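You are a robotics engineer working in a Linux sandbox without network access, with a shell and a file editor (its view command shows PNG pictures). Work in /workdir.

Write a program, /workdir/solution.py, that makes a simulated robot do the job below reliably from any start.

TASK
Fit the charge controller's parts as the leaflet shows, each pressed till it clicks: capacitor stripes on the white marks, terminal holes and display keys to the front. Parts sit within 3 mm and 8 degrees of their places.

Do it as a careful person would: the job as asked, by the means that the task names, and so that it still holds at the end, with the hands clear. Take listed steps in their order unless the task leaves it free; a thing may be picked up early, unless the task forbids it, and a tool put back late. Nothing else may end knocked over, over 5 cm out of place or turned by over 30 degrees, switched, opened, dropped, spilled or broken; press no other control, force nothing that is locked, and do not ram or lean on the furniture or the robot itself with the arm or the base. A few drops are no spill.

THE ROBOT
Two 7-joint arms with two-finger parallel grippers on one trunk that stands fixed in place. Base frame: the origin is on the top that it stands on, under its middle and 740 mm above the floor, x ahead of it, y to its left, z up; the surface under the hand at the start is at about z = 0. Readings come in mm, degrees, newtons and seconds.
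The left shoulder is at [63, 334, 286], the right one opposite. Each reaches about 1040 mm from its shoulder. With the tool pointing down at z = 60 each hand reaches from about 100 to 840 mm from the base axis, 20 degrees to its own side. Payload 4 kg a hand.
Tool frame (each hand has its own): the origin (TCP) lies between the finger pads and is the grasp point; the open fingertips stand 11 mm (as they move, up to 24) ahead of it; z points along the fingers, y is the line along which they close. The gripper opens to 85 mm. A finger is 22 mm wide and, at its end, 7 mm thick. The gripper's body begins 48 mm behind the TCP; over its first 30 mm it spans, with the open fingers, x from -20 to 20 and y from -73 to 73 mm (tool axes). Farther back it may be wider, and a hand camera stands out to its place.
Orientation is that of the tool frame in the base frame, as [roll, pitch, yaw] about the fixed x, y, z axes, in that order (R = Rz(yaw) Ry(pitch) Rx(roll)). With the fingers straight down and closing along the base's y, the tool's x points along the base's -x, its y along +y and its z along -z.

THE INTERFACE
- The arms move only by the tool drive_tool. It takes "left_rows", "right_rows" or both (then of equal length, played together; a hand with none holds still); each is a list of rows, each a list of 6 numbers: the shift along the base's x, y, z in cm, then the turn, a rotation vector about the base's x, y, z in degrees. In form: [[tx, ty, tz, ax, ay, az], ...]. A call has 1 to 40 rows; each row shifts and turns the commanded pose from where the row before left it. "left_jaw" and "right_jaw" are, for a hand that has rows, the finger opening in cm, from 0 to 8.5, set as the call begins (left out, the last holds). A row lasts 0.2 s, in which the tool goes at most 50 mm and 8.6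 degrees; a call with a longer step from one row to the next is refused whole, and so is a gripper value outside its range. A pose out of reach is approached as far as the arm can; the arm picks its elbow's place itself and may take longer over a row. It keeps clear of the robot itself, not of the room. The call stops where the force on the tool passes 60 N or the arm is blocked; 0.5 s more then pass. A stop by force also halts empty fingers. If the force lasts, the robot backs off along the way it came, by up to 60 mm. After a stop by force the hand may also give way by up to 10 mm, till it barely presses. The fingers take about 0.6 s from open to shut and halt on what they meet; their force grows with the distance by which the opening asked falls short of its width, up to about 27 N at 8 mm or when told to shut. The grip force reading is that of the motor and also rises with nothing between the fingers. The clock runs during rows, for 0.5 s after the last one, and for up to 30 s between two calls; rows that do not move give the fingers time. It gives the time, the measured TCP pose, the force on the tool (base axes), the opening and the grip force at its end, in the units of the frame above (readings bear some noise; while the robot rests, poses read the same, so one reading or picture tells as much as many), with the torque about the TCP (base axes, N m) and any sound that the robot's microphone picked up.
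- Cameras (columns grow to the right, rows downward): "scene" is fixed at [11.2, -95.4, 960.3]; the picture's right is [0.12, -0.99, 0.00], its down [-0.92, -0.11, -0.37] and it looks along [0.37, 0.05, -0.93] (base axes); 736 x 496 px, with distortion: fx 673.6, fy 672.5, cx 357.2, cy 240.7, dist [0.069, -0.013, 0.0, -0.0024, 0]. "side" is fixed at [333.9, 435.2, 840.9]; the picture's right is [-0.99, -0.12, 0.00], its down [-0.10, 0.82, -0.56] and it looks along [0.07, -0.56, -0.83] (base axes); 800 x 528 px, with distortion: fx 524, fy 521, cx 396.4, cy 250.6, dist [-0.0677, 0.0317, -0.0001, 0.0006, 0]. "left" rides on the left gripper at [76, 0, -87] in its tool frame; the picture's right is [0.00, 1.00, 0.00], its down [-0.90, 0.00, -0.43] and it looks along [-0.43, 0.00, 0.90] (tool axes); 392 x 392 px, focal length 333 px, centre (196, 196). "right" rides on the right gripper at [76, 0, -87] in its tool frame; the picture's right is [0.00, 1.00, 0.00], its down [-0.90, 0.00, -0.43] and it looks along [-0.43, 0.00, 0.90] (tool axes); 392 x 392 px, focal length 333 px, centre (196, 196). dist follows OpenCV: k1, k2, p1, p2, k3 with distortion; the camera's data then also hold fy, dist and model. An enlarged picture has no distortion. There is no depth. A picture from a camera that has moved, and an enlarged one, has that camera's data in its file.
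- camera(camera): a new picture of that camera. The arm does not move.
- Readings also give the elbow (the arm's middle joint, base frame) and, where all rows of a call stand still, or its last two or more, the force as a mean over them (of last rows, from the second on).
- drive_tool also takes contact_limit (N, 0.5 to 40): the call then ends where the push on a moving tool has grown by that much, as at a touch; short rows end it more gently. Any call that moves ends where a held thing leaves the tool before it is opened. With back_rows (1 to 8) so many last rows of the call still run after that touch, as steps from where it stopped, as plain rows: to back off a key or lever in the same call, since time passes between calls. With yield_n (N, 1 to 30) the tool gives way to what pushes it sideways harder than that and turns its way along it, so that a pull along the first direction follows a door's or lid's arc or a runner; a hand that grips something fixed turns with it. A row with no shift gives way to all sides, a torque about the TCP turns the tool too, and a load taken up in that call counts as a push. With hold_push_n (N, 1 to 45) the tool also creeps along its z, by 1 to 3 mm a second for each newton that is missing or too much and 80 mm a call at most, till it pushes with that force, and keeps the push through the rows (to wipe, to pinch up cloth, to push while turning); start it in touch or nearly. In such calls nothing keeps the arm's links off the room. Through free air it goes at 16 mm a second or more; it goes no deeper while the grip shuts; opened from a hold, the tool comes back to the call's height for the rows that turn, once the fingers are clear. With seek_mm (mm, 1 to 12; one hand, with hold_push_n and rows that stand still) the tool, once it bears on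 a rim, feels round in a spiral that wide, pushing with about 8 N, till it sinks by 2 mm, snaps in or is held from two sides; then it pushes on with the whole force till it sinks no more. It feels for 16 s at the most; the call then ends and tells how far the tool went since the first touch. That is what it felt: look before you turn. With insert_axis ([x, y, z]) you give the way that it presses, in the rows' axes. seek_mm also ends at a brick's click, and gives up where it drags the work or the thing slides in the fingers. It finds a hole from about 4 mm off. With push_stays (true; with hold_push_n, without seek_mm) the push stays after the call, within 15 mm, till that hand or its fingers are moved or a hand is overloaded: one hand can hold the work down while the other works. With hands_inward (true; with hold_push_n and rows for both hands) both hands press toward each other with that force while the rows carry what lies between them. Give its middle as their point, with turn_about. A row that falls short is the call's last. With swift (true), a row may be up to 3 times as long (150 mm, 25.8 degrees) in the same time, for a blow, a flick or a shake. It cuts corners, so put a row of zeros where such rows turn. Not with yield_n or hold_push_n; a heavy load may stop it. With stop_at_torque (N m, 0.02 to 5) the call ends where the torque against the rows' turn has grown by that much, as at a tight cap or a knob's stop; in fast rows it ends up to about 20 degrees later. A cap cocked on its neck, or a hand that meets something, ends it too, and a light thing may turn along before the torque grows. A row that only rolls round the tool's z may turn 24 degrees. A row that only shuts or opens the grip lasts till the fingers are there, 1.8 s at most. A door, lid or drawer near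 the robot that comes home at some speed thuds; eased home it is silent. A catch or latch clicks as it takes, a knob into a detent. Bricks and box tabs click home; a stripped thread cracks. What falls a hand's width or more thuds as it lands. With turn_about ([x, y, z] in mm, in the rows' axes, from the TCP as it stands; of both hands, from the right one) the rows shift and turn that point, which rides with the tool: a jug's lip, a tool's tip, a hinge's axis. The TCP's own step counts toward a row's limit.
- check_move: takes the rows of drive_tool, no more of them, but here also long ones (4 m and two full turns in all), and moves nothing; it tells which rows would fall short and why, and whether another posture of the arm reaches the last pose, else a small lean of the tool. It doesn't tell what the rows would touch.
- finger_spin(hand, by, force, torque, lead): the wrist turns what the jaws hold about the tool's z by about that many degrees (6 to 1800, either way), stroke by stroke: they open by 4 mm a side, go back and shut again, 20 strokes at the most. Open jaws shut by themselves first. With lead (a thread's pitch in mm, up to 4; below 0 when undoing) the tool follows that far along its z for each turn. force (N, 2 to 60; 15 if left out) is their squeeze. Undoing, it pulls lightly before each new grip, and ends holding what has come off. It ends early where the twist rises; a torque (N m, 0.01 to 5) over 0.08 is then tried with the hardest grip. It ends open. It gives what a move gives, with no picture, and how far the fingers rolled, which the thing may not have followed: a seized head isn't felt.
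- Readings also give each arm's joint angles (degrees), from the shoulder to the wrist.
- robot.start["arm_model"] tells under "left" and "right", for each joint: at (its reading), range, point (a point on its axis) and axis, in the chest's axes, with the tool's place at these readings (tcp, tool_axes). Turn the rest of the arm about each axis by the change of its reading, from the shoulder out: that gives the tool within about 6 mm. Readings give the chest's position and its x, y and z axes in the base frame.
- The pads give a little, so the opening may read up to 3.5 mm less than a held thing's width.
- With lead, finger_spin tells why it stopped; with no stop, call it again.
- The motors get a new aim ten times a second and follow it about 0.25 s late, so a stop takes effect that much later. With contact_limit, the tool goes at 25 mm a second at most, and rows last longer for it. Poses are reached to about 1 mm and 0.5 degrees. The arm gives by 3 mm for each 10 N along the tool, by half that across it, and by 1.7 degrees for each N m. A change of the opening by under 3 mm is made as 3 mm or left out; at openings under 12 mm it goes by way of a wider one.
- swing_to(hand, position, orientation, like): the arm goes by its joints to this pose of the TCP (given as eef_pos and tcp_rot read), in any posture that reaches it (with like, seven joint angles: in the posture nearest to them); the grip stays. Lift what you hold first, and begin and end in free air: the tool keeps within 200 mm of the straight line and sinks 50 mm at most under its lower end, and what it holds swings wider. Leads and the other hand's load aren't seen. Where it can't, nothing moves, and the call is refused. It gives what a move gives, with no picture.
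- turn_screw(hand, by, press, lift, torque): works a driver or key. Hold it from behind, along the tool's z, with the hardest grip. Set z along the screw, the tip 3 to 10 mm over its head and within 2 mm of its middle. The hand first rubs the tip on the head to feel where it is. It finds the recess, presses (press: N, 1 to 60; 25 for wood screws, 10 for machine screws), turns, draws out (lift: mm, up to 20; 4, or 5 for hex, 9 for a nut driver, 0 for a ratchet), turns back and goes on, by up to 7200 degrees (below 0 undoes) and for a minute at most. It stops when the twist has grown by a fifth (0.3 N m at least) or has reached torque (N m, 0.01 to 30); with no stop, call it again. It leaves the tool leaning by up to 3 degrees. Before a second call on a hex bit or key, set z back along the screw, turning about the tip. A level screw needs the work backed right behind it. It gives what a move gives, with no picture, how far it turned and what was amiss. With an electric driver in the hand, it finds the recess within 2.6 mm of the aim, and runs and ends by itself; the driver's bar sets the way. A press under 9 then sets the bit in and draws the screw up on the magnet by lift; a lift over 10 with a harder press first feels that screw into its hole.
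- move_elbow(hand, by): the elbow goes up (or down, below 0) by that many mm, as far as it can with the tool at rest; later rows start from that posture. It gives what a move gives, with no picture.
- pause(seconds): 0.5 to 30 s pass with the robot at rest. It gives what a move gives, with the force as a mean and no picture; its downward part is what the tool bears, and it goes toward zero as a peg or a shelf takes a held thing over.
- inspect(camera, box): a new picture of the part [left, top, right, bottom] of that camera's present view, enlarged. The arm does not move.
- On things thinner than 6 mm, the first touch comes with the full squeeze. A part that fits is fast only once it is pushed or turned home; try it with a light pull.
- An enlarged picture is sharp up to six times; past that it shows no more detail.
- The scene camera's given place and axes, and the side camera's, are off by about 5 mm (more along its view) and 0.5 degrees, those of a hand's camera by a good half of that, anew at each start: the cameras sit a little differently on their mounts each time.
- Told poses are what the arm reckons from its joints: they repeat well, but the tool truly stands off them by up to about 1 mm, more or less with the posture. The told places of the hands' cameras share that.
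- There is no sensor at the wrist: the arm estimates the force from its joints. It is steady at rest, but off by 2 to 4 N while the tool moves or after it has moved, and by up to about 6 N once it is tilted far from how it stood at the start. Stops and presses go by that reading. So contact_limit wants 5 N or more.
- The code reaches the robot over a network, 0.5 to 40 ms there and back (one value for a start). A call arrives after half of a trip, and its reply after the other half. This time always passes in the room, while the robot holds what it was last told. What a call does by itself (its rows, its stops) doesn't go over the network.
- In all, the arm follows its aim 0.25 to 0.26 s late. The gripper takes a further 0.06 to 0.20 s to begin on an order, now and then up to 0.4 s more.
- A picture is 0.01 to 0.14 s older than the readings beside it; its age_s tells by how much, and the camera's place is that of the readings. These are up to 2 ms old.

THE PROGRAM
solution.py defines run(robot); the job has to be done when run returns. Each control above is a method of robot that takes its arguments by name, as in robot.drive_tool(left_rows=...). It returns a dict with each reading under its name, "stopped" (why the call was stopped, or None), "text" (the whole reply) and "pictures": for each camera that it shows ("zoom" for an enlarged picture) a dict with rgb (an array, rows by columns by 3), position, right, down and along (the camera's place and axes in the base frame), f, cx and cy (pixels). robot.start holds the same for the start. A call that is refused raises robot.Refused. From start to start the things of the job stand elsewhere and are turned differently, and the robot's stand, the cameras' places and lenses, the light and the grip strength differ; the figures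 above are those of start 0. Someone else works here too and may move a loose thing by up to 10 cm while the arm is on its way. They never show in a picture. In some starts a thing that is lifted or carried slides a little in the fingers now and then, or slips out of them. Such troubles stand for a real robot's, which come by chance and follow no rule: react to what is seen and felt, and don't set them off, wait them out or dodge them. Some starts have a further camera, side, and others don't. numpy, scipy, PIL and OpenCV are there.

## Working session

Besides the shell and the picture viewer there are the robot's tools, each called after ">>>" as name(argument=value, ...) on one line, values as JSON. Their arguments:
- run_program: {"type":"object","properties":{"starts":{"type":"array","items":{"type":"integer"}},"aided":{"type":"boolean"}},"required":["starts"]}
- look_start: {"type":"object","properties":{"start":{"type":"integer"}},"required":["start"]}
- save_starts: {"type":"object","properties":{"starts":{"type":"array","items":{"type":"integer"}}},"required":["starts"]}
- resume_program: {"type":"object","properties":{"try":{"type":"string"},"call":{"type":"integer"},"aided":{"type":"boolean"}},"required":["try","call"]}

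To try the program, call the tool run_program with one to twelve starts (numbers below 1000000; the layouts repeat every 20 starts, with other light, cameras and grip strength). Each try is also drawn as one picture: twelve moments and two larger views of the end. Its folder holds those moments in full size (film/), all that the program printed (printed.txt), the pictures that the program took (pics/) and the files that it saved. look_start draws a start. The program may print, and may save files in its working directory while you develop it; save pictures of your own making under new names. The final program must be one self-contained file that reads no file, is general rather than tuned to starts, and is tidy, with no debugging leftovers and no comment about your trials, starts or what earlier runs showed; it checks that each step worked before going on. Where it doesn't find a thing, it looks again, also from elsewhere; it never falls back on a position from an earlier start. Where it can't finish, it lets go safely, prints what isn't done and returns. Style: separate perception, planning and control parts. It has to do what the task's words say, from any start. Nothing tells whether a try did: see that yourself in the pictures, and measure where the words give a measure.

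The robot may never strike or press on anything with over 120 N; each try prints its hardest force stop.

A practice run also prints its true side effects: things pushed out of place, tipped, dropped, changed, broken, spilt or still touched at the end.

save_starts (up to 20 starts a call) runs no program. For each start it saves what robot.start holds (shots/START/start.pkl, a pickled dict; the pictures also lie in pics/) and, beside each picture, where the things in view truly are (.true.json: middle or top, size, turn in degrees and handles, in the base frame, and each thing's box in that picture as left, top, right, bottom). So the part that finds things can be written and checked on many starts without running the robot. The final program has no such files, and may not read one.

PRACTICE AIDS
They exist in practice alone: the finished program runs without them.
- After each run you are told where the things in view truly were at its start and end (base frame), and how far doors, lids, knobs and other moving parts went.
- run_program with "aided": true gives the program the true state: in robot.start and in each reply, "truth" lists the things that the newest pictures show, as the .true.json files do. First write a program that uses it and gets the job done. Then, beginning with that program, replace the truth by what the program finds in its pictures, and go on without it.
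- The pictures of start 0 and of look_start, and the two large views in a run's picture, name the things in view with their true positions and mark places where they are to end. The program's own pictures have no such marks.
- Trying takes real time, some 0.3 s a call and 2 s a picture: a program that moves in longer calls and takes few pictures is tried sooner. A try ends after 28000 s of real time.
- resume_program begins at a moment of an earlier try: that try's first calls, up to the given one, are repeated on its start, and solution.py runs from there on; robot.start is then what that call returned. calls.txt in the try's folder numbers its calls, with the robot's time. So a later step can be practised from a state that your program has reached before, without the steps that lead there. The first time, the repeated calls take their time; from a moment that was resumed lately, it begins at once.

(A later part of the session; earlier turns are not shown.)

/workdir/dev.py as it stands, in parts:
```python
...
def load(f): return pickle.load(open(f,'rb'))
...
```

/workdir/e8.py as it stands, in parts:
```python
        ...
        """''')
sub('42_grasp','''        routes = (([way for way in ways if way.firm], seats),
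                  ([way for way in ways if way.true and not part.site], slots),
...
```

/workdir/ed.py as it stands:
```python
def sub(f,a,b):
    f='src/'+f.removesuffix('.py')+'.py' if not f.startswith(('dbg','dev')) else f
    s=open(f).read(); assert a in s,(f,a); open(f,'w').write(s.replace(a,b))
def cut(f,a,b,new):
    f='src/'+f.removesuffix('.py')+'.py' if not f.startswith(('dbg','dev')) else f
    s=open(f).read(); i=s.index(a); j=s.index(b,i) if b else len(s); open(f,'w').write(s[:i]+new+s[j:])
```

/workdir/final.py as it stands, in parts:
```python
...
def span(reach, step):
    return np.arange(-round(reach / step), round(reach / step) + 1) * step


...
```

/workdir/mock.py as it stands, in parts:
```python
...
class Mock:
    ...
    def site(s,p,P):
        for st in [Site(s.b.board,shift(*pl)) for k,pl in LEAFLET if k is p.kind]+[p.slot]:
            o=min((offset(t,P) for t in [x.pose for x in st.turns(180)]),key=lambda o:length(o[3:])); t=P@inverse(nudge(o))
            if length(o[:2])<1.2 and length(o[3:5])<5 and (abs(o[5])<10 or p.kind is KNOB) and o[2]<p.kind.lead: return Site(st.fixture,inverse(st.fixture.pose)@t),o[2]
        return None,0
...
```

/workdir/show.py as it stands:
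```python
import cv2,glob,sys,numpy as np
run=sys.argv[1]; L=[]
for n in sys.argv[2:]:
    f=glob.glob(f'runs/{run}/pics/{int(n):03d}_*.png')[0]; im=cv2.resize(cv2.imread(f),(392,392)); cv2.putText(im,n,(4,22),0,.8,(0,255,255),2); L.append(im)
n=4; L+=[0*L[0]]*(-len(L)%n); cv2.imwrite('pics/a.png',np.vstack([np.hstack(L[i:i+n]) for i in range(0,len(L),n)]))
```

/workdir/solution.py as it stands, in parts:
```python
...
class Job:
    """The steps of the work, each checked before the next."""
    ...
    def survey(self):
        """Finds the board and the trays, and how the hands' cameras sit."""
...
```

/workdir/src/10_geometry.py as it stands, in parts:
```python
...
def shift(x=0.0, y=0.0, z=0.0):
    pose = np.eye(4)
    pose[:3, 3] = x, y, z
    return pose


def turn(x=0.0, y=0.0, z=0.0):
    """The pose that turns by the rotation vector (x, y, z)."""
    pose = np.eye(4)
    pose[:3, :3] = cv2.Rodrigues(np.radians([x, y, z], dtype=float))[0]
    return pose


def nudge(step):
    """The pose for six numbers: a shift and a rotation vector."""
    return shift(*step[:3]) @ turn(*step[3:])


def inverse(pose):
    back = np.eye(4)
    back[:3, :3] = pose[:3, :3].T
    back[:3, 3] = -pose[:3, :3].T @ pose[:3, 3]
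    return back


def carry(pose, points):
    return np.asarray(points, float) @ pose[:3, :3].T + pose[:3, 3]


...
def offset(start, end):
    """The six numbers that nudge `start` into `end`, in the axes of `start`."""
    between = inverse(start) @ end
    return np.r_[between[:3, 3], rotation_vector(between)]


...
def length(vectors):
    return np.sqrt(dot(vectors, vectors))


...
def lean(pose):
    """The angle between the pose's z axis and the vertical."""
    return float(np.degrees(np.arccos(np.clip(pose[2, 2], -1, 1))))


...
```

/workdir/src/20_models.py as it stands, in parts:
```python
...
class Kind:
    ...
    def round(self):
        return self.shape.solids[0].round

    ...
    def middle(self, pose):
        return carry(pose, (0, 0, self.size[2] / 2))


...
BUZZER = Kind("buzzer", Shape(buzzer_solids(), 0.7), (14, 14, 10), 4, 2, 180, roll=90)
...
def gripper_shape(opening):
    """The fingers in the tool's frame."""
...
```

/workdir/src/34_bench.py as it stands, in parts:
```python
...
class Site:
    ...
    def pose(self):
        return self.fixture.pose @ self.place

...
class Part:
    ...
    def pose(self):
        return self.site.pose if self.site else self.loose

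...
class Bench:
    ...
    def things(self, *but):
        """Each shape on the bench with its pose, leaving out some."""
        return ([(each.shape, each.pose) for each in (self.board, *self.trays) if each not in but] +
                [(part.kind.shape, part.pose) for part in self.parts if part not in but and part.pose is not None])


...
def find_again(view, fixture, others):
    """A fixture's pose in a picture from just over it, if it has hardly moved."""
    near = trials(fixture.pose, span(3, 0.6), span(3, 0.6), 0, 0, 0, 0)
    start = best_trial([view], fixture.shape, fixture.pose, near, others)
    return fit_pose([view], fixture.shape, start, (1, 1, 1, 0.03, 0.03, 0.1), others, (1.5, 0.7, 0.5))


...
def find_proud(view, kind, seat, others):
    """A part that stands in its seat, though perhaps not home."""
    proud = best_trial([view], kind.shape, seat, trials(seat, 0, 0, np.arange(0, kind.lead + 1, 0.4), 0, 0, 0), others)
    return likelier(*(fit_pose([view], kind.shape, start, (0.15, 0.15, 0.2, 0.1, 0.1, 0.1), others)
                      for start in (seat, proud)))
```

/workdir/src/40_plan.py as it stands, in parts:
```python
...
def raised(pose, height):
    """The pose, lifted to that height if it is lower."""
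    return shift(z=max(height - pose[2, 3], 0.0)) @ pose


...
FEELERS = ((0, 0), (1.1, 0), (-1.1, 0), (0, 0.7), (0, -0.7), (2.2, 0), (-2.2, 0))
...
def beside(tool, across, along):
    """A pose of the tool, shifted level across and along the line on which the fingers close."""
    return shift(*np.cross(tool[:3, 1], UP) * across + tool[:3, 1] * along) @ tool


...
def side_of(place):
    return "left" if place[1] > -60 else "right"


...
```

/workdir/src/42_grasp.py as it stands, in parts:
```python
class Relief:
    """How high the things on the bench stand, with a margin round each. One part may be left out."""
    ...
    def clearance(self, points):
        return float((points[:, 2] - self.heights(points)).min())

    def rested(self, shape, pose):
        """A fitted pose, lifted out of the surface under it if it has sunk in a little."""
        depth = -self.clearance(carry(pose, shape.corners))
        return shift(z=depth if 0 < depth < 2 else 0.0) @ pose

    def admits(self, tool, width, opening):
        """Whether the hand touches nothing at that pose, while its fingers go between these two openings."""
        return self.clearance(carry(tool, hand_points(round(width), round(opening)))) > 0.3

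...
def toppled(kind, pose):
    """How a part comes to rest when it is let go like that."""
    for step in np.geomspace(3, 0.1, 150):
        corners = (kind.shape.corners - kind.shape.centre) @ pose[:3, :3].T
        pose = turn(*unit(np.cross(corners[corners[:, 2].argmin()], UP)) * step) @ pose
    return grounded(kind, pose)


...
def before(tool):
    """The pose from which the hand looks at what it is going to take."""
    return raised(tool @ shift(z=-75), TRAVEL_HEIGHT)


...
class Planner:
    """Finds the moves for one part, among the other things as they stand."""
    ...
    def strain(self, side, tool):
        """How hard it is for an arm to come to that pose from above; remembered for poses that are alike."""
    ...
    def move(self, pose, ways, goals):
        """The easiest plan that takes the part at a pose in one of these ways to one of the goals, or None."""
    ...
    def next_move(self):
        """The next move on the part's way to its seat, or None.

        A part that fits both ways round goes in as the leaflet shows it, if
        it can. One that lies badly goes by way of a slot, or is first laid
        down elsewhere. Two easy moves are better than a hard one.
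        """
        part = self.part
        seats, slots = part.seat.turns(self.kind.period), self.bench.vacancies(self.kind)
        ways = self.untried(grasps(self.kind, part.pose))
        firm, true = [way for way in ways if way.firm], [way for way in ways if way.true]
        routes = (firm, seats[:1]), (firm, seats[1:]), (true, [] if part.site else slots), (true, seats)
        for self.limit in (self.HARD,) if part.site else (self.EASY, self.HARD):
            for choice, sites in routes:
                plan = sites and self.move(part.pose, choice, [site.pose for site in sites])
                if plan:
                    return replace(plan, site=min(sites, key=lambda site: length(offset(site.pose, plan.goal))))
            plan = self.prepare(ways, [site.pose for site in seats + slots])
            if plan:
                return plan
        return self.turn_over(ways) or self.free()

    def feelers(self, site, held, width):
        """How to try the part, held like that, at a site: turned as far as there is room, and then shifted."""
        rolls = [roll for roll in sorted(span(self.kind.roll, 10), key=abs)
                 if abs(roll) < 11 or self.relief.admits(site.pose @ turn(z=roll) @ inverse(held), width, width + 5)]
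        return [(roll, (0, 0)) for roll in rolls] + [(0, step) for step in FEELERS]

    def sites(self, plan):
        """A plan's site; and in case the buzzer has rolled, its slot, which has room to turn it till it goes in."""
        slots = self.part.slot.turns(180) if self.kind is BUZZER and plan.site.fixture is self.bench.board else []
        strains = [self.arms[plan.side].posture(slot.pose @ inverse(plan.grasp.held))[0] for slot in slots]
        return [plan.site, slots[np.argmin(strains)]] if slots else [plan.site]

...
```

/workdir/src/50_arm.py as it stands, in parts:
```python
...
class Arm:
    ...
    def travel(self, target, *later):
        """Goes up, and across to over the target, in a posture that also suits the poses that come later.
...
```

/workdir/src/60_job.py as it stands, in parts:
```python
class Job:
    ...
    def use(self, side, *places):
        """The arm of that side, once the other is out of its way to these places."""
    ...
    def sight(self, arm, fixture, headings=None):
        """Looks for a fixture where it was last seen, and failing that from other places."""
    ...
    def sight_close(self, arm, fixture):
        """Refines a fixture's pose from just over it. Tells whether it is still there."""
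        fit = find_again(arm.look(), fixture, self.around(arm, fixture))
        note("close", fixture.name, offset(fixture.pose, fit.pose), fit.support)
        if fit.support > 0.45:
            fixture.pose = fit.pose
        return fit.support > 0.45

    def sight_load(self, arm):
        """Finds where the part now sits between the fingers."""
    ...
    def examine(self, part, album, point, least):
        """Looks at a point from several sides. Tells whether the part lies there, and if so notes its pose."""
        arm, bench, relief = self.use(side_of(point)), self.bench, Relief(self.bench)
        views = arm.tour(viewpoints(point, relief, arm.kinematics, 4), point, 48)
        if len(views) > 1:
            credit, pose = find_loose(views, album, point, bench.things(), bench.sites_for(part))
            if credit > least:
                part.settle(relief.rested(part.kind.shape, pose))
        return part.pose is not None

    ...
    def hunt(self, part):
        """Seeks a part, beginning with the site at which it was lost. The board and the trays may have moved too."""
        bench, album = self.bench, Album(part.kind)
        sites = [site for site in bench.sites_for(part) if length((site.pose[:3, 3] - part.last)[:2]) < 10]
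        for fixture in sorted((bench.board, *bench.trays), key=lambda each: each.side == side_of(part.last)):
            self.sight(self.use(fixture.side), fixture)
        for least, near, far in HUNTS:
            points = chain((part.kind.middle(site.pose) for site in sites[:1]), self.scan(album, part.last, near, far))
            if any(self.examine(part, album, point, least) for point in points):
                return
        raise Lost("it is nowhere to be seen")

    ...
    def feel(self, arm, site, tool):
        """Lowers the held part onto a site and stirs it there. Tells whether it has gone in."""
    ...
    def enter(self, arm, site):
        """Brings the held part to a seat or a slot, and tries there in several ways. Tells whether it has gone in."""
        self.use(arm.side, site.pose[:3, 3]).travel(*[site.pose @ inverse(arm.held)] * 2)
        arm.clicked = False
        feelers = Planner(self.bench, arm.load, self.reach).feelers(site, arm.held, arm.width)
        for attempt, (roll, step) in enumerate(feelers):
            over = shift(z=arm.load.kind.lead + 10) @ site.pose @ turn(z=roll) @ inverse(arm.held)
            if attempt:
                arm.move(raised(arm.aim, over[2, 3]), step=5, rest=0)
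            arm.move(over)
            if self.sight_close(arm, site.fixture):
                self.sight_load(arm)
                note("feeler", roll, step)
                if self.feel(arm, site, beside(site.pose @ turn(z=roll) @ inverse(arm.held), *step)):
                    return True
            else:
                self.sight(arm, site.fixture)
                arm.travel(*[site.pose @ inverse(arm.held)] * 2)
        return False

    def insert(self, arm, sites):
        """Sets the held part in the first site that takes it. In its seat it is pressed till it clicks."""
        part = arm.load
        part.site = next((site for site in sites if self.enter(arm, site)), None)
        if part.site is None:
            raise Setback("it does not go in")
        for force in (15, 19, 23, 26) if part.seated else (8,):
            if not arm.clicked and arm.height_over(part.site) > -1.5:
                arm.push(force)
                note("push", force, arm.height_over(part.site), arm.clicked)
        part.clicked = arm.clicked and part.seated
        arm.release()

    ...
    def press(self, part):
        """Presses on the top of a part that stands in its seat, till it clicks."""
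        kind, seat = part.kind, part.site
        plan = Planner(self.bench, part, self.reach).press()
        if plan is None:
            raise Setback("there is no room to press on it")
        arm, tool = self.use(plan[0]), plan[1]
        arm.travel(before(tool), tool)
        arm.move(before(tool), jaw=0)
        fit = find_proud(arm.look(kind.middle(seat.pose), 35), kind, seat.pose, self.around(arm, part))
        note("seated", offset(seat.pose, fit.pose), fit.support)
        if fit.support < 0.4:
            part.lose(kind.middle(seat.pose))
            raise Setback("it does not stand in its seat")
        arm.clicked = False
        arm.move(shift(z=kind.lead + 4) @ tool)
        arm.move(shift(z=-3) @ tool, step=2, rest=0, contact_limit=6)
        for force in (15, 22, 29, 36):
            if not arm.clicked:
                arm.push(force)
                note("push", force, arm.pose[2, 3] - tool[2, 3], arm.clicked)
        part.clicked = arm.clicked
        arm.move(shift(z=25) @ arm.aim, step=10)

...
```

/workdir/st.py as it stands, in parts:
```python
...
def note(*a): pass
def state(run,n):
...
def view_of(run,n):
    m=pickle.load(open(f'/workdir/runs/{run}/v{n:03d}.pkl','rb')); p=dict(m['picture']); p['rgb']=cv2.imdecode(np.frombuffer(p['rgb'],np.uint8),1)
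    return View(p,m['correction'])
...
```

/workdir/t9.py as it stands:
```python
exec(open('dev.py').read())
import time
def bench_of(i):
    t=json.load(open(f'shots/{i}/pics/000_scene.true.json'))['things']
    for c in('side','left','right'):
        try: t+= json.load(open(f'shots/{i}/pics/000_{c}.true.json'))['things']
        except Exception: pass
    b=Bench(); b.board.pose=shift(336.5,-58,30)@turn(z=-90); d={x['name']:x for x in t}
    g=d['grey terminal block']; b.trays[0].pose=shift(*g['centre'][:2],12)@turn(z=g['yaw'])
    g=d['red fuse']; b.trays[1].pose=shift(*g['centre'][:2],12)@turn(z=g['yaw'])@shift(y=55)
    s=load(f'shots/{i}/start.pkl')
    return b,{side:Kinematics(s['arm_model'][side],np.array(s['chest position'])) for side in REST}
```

```bash
cd /workdir && awk '/^   #/{n=$1; next} {print n, $0}' runs/029_start121/log.txt | grep -E "seated|fixture board|loose|TROUBLE|=====" | awk '/===== (green|grey|blue)/{f=1} f' | head -24 | cut -c1-130; grep -n -A16 "^def find_proud" src/34_bench.py;  grep -n -A18 "^def find_near" src/34_bench.py
```

```text
#546 ===== green terminal block
#561 TROUBLE it slipped out of the fingers
#570 fixture board [-2.8   0.65 -0.23  0.    0.01 -0.3 ] 0.86
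#582 loose [163.83 142.95  18.55] 91.31 90.80 0.68 1.00 0.78 0.66 0.12
#606 fixture board [-0.15 -0.    0.01  0.    0.   -0.01] 0.87
#620 loose [187.63 -58.89   6.31] 89.98 -0.43 0.64 0.99 0.77 0.66 0.09
#643 fixture board [ 0.27  0.07 -0.01  0.   -0.   -0.02] 0.87
#657 loose [172.38 -25.82   6.7 ] 91.70 103.13 0.73 1.09 0.83 0.72 0.07
#681 fixture board [-0.17 -0.    0.01 -0.    0.   -0.01] 0.87
#696 loose [ 194.41 -224.48   10.9 ] 90.70 -44.82 0.71 1.00 0.67 0.61 0.10
#770 TROUBLE it does not go in
#783 fixture board [-1.46 -0.44  0.15  0.08  0.08 -0.34] 0.87
#799 loose [187.43 -94.27  15.21] 3.07 -120.45 0.70 0.97 0.73 0.64 0.09
#822 ===== grey terminal block
#842 ===== blue terminal block
#856 TROUBLE it slipped out of the fingers
#865 fixture board [-0.51  0.23 -0.21 -0.01 -0.   -0.  ] 0.84
#876 loose [295.42 -31.31  48.78] 1.37 -89.40 0.73 0.99 0.79 0.66 0.40
#882 seated [ 0.01 -0.16  0.11  0.02  0.   -0.  ] 0.32
#882 TROUBLE it does not stand in its seat
#890 fixture board [ 0.09 -0.01  0.02 -0.    0.   -0.02] 0.84
#901 loose [295.69 -31.41  48.99] 2.11 -89.77 0.78 0.99 0.79 0.65 0.41
#907 seated [ 0.05 -0.16  0.12  0.02  0.01  0.  ] 0.33
#907 TROUBLE it does not stand in its seat
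165:def find_proud(view, kind, seat, others):
166-    """A part that stands in its seat, though perhaps not home."""
167-    proud = best_trial([view], kind.shape, seat, trials(seat, 0, 0, np.arange(0, kind.lead + 1, 0.4), 0, 0, 0), others)
168-    return likelier(*(fit_pose([view], kind.shape, start, (0.15, 0.15, 0.2, 0.1, 0.1, 0.1), others)
169-                      for start in (seat, proud)))
125:def find_near(views, kind, guess, others, reach, rise=0.3):
126-    """A part that lies as `guess` has it, but for a shift by `reach`, a little turn, and `rise` in its height."""
127-    swivel = 0.5 if kind.round and abs(guess[2, 2]) > 0.98 else 3.0
128-    spread = (3, 3, rise, 0.01, 0.01, swivel)
129-    near = trials(guess, span(reach, 0.8), span(reach, 0.8), 0, 0, 0, span(swivel, 3))
130-    starts = guess, best_trial(views[-1:], kind.shape, guess, near, others)
131-    return likelier(*(fit_pose(views, kind.shape, start, spread, others) for start in starts), margin=0.0)
132-
133-
134-def stripe_roll(view, pose, others):
135-    """How far an upright capacitor is turned from that pose, by the stripe on its rim; 0 if that doesn't show."""
136-    angles = np.arange(-180, 180)
137-    radial = -np.c_[np.cos(np.radians(angles)), np.sin(np.radians(angles)), np.zeros(360)]
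138-    rim = carry(pose, np.multiply.outer((7.3, 7.7, 8.1), radial) + CAPACITOR.size[2] * UP)
139-    red, _, blue = np.median(view.sample(view.project(rim)), axis=0).T
140-    pallor = (red + 12) / (blue + 40)
141-    seen = Scene(others).cast(view.eye, unit(rim[1] - view.eye))[0] > length(rim[1] - view.eye)
142-    navy, white = np.percentile(pallor * seen, (50, 90))
143-    bright = np.clip((pallor - navy) / max(white - navy, 0.01) - 0.5, -0.25, 0.25) * seen
```

```bash
cd /workdir && export OMP_NUM_THREADS=1 OPENBLAS_NUM_THREADS=1 && cat > q5.py <<'EOF'
exec(open('st.py').read())
run='029_start121'
for n in(882,907):
    b,K,m=state(run,n); v=view_of(run,n); p=b.parts[6]; print(m['camera'],p.seat.pose[:3,3],[ (t['name'],t.get('middle')) for t in m['truth'] if 'blue' in t['name']] if m['truth'] else None)
    others=b.things(p)+[(gripper_shape(m['opening']),v.tool)]
    f=find_proud(v,p.kind,p.site.pose,others); print(offset(p.site.pose,f.pose),f.support)
    g=find_again(v,b.board,b.things(b.board,p)+others[-1:]); print('board',offset(b.board.pose,g.pose),g.support)
    b.board.pose=g.pose; others=b.things(p)+others[-1:]
    f=find_proud(v,p.kind,p.site.pose,others); print(offset(p.site.pose,f.pose),f.support)
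EOF
python q5.py; python show.py 029_start121 873 874 875 882
```

```text
right [295.67 -31.08  40.01] [('blue terminal block', None)]
[ 0.01 -0.16  0.11  0.02  0.   -0.  ] 0.31554451064093847
board [ 2.75  0.23 -0.01 -0.    0.    0.18] 0.8309075970768549
[ 0.18 -0.23  0.25  0.04  0.01 -0.01] 0.8332544619663897
right [295.67 -31.16  40.03] [('blue terminal block', None)]
[ 0.05 -0.16  0.12  0.02  0.01  0.  ] 0.33360557873336877
board [ 2.63  0.21 -0.12 -0.    0.    0.19] 0.8314096892430812
[ 0.16 -0.25  0.24  0.04  0.01 -0.  ] 0.8121515471407039Traceback (most recent call last):
  File "/workdir/show.py", line 4, in <module>
    f=glob.glob(f'runs/{run}/pics/{int(n):03d}_*.png')[0]; im=cv2.resize(cv2.imread(f),(392,392)); cv2.putText(im,n,(4,22),0,.8,(0,255,255),2); L.append(im)
      ~~~~~~~~~~~~~~~~~~~~~~~~~~~~~~~~~~~~~~~~~~~~~~~~^^^
IndexError: list index out of range
```

View /workdir/pics/a.png

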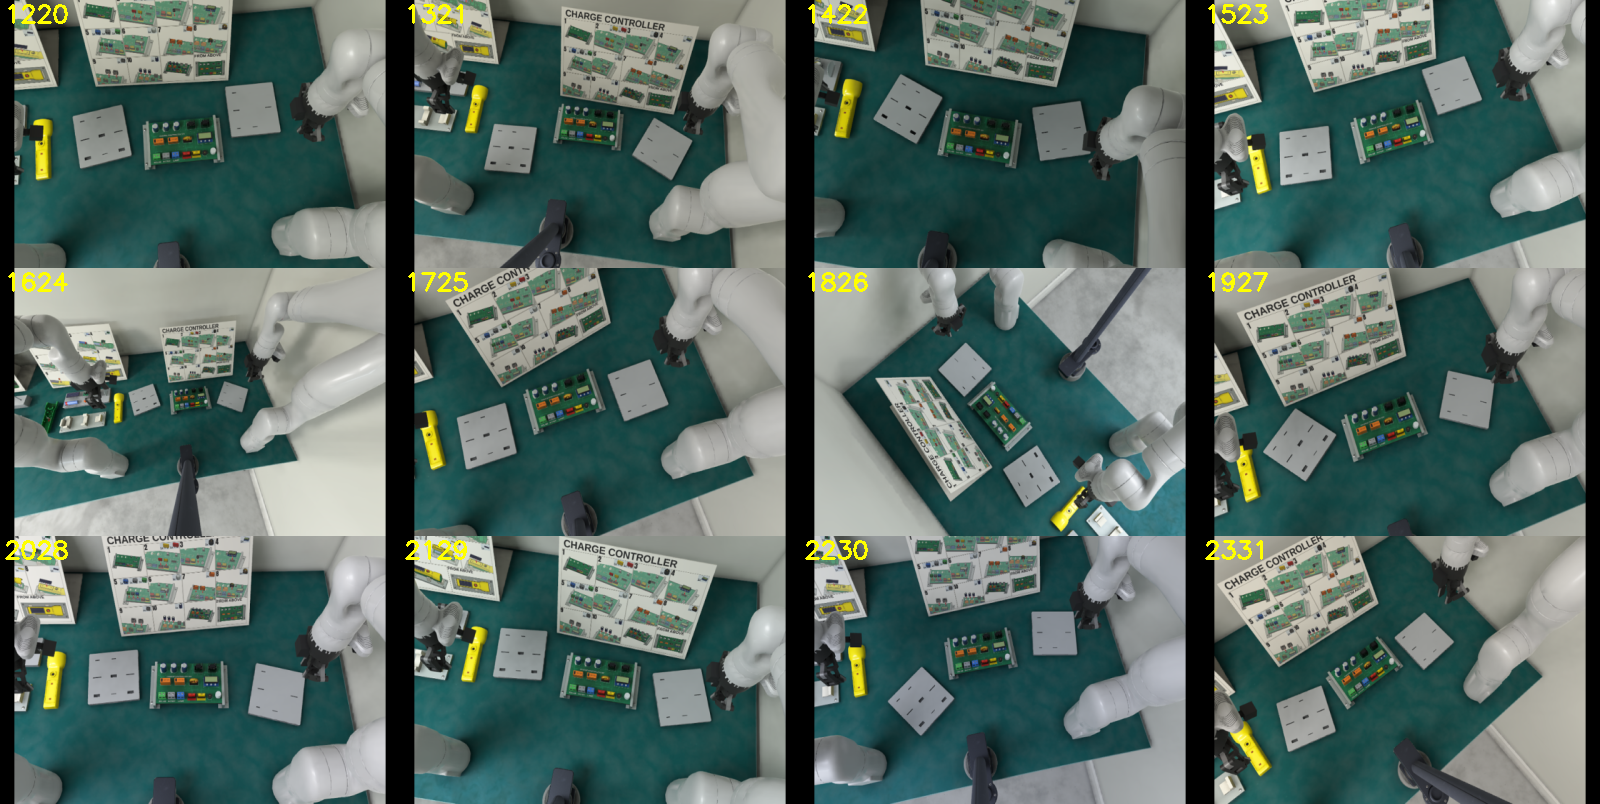

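```bash
cd /workdir && export OMP_NUM_THREADS=1 OPENBLAS_NUM_THREADS=1 && cp -r src src_028 && grep -n -A8 -E "^def (offset|nudge|span)\b" src/10_geometry.py && cat > e9.py <<'EOF'
from ed import *
cut('42_grasp','    def rested(self, shape, pose):','    def admits(','''    def rested(self, kind, pose):
        """A fitted pose, laid flat on the table if it nearly is, or lifted out of what it has sunk into a little."""
        flat = shift(*kind.middle(pose) * (1, 1, 0)) @ toppled(kind, pose)
        change = offset(pose, flat) * (1, 1, 1, 1, 1, not kind.round)
        if length(change[:3]) < 1.5 and length(change[3:]) < 3.5:
            return pose @ nudge(change)
        depth = -self.clearance(carry(pose, kind.shape.corners))
        return shift(z=depth if 0 < depth < 2 else 0.0) @ pose

''')
sub('60_job','relief.rested(part.kind.shape, pose)','relief.rested(part.kind, pose)')
cut('42_grasp','    def feelers(self, site, held, width):','    def sites(','''    def feelers(self, side, site, held, width):
        """How an arm is to try the part, held like that, at a site: turned where room and reach allow, then shifted."""
        def serves(roll):
            tool = site.pose @ turn(z=roll) @ inverse(held)
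            return abs(roll) < 11 or (self.relief.admits(tool, width, width + 5) and self.strain(side, tool) < np.inf)

        rolls = [next(filter(serves, roll + np.arange(0, 360, self.kind.period)), None)
                 for roll in sorted(span(self.kind.roll, 10), key=abs)]
        return [(roll, (0, 0)) for roll in rolls if roll is not None] + [(0, step) for step in FEELERS]

''')
sub('42_grasp','''        routes = (firm, seats[:1]), (firm, seats[1:]), (true, [] if part.site else slots), (true, seats)
''','''        direct, staged = [(firm, seats[:1]), (firm, seats[1:])], [] if part.site else [(true, slots)]
        routes = (staged + direct if self.kind is BUZZER else direct + staged) + [(true, seats)]
''')
sub('42_grasp','''        it can. One that lies badly goes by way of a slot, or is first laid
        down elsewhere. Two easy moves are better than a hard one.
''','''        it can. One that lies badly goes by way of a slot, or is first laid
        down elsewhere; so does a loose buzzer, which hides how its pins
        stand. Two easy moves are better than a hard one.
''')
cut('60_job','        self.use(arm.side, site.pose[:3, 3]).travel(*','    def insert(','''        self.use(arm.side, site.pose[:3, 3])
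        arm.clicked, previous = False, np.inf
        for roll, step in Planner(self.bench, arm.load, self.reach).feelers(arm.side, site, arm.held, arm.width):
            tool = site.pose @ turn(z=roll) @ inverse(arm.held)
            over = shift(z=arm.load.kind.lead + 10) @ tool
            if previous < np.inf:
                arm.move(raised(arm.aim, over[2, 3]), step=5, rest=0)
            if abs(roll - previous) > 25:
                arm.travel(tool, tool)
            arm.move(over)
            if self.sight_close(arm, site.fixture):
                self.sight_load(arm)
                note("feeler", roll, step)
                if self.feel(arm, site, beside(site.pose @ turn(z=roll) @ inverse(arm.held), *step)):
                    return True
                previous = roll
            else:
                self.sight(arm, site.fixture)
                previous = np.inf
        return False

''')
sub('60_job','''        for fixture in sorted((bench.board, *bench.trays), key=lambda each: each.side == side_of(part.last)):
            self.sight(self.use(fixture.side), fixture)
''','''        for tray in sorted(bench.trays, key=lambda each: each.side == side_of(part.last)):
            self.sight(self.use(tray.side), tray)
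        self.sight(self.use(side_of(part.last)), bench.board)
''')
sub('60_job','''        arm.move(before(tool), jaw=0)
        fit = find_proud(''','''        arm.move(before(tool), jaw=0)
        planned = seat.pose
        self.sight_close(arm, seat.fixture)
        tool = seat.pose @ inverse(planned) @ tool
        fit = find_proud(''')
EOF
python e9.py && cat > q4.py <<'EOF'
exec(open('st.py').read())
run='029_start127'
for n,pose in pickle.load(open('poses127.pkl','rb')).items():
    b,K,m=state(run,n); p=b.parts[2]
    p.loose=None; t=time.time(); P=Relief(b).rested(BUZZER,pose); t=time.time()-t; p.loose=P
    plan=Planner(b,p,K).next_move()
    print(n,offset(pose,P),round(t,2),plan.site and plan.site.fixture.name,plan.side,round(180-lean(P@plan.grasp.tool)),[round(r) for r,_ in Planner(b,p,K).feelers(plan.side,plan.site,plan.grasp.held,14)] if plan.site else lean(plan.goal),flush=True)
EOF
timeout 500 python q4.py
```

```text
22:def nudge(step):
23-    """The pose for six numbers: a shift and a rotation vector."""
24-    return shift(*step[:3]) @ turn(*step[3:])
25-
26-
27-def inverse(pose):
28-    back = np.eye(4)
29-    back[:3, :3] = pose[:3, :3].T
30-    back[:3, 3] = -pose[:3, :3].T @ pose[:3, 3]
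--
42:def offset(start, end):
43-    """The six numbers that nudge `start` into `end`, in the axes of `start`."""
44-    between = inverse(start) @ end
45-    return np.r_[between[:3, 3], rotation_vector(between)]
46-
47-
48-def dot(a, b):
49-    return np.einsum("...i,...i->...", a, b)
50-
216 [ 0.06 -0.44  0.01 -2.16 -0.37  0.  ] 0.04 right tray right 65 [0, -10, 10, -20, 20, -30, 30, -40, 40, -50, 50, -60, 60, 110, 70, 100, 80, 90, 90, 0, 0, 0, 0, 0, 0, 0]
245 [-0.12  0.45  0.01  2.28  0.48 -0.  ] 0.02 right tray right 65 [0, -10, 10, -20, 20, -30, 30, -40, 40, -50, 50, -60, 60, -70, 70, 100, 80, 90, 90, 0, 0, 0, 0, 0, 0, 0]
282 [ 0.01 -0.13  0.   -0.18 -0.01  0.  ] 0.03 right tray right 65 [0, -10, 10, -20, 20, -30, 30, -40, 40, -50, 50, -60, 60, 110, 70, 100, 80, 90, 90, 0, 0, 0, 0, 0, 0, 0]
430 [ 0.43 -0.07  0.   -0.11 -0.7   0.  ] 0.02 right tray right 65 [0, -10, 10, -20, 20, -30, 30, -40, 40, -50, 50, -60, 60, -70, 70, -80, 260, -90, 270, 0, 0, 0, 0, 0, 0, 0]
465 [ 0.21 -0.04  0.   -0.19 -1.01  0.  ] 0.04 right tray right 65 [0, -10, 10, -20, 20, -30, 30, -40, 40, -50, 50, -60, 60, -70, 70, -80, 260, -90, 270, 0, 0, 0, 0, 0, 0, 0]
501 [ 0.07 -0.03  0.   -0.16 -0.11 -0.  ] 0.03 right tray right 65 [0, -10, 10, -20, 20, -30, 30, -40, 40, -50, 50, -60, 60, -70, 70, -80, 80, -90, 270, 0, 0, 0, 0, 0, 0, 0]
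537 [-0.05  0.03  0.    0.17  0.24 -0.  ] 0.02 None right 30 89.9985178570725
574 [ 0.18 -0.11  0.   -0.56 -0.91 -0.  ] 0.02 right tray right 65 [0, -10, 10, -20, 20, -30, 30, -40, 40, -50, 50, -60, 60, -70, 70, -80, 80, -90, 90, 0, 0, 0, 0, 0, 0, 0]
```

```bash
cd /workdir && export OMP_NUM_THREADS=1 OPENBLAS_NUM_THREADS=1 && cat > inj4.py <<'EOF'

_pick4=Job.pick
def pick(self,arm,part,plan):
    global RATE
    RATE=1.0 if part.kind is BUZZER and not COUNT.get(part) else 0.0
    _pick4(self,arm,part,plan)
Job.pick=pick
def work(self):
    self.survey()
    for part in self.bench.parts[:3]: self.fit(part)
Job.work=work
EOF
cat src/*.py dbg.py > solution.py && (timeout 560 python mock.py 5 2>&1 | tail -5); cat src/*.py dbg.py inj.py inj4.py > solution.py; python -c "import ast;ast.parse(open('solution.py').read())"
```

```text
All parts are fitted.
clicked 16 rim 0 calls 389 refused 0
[]
```

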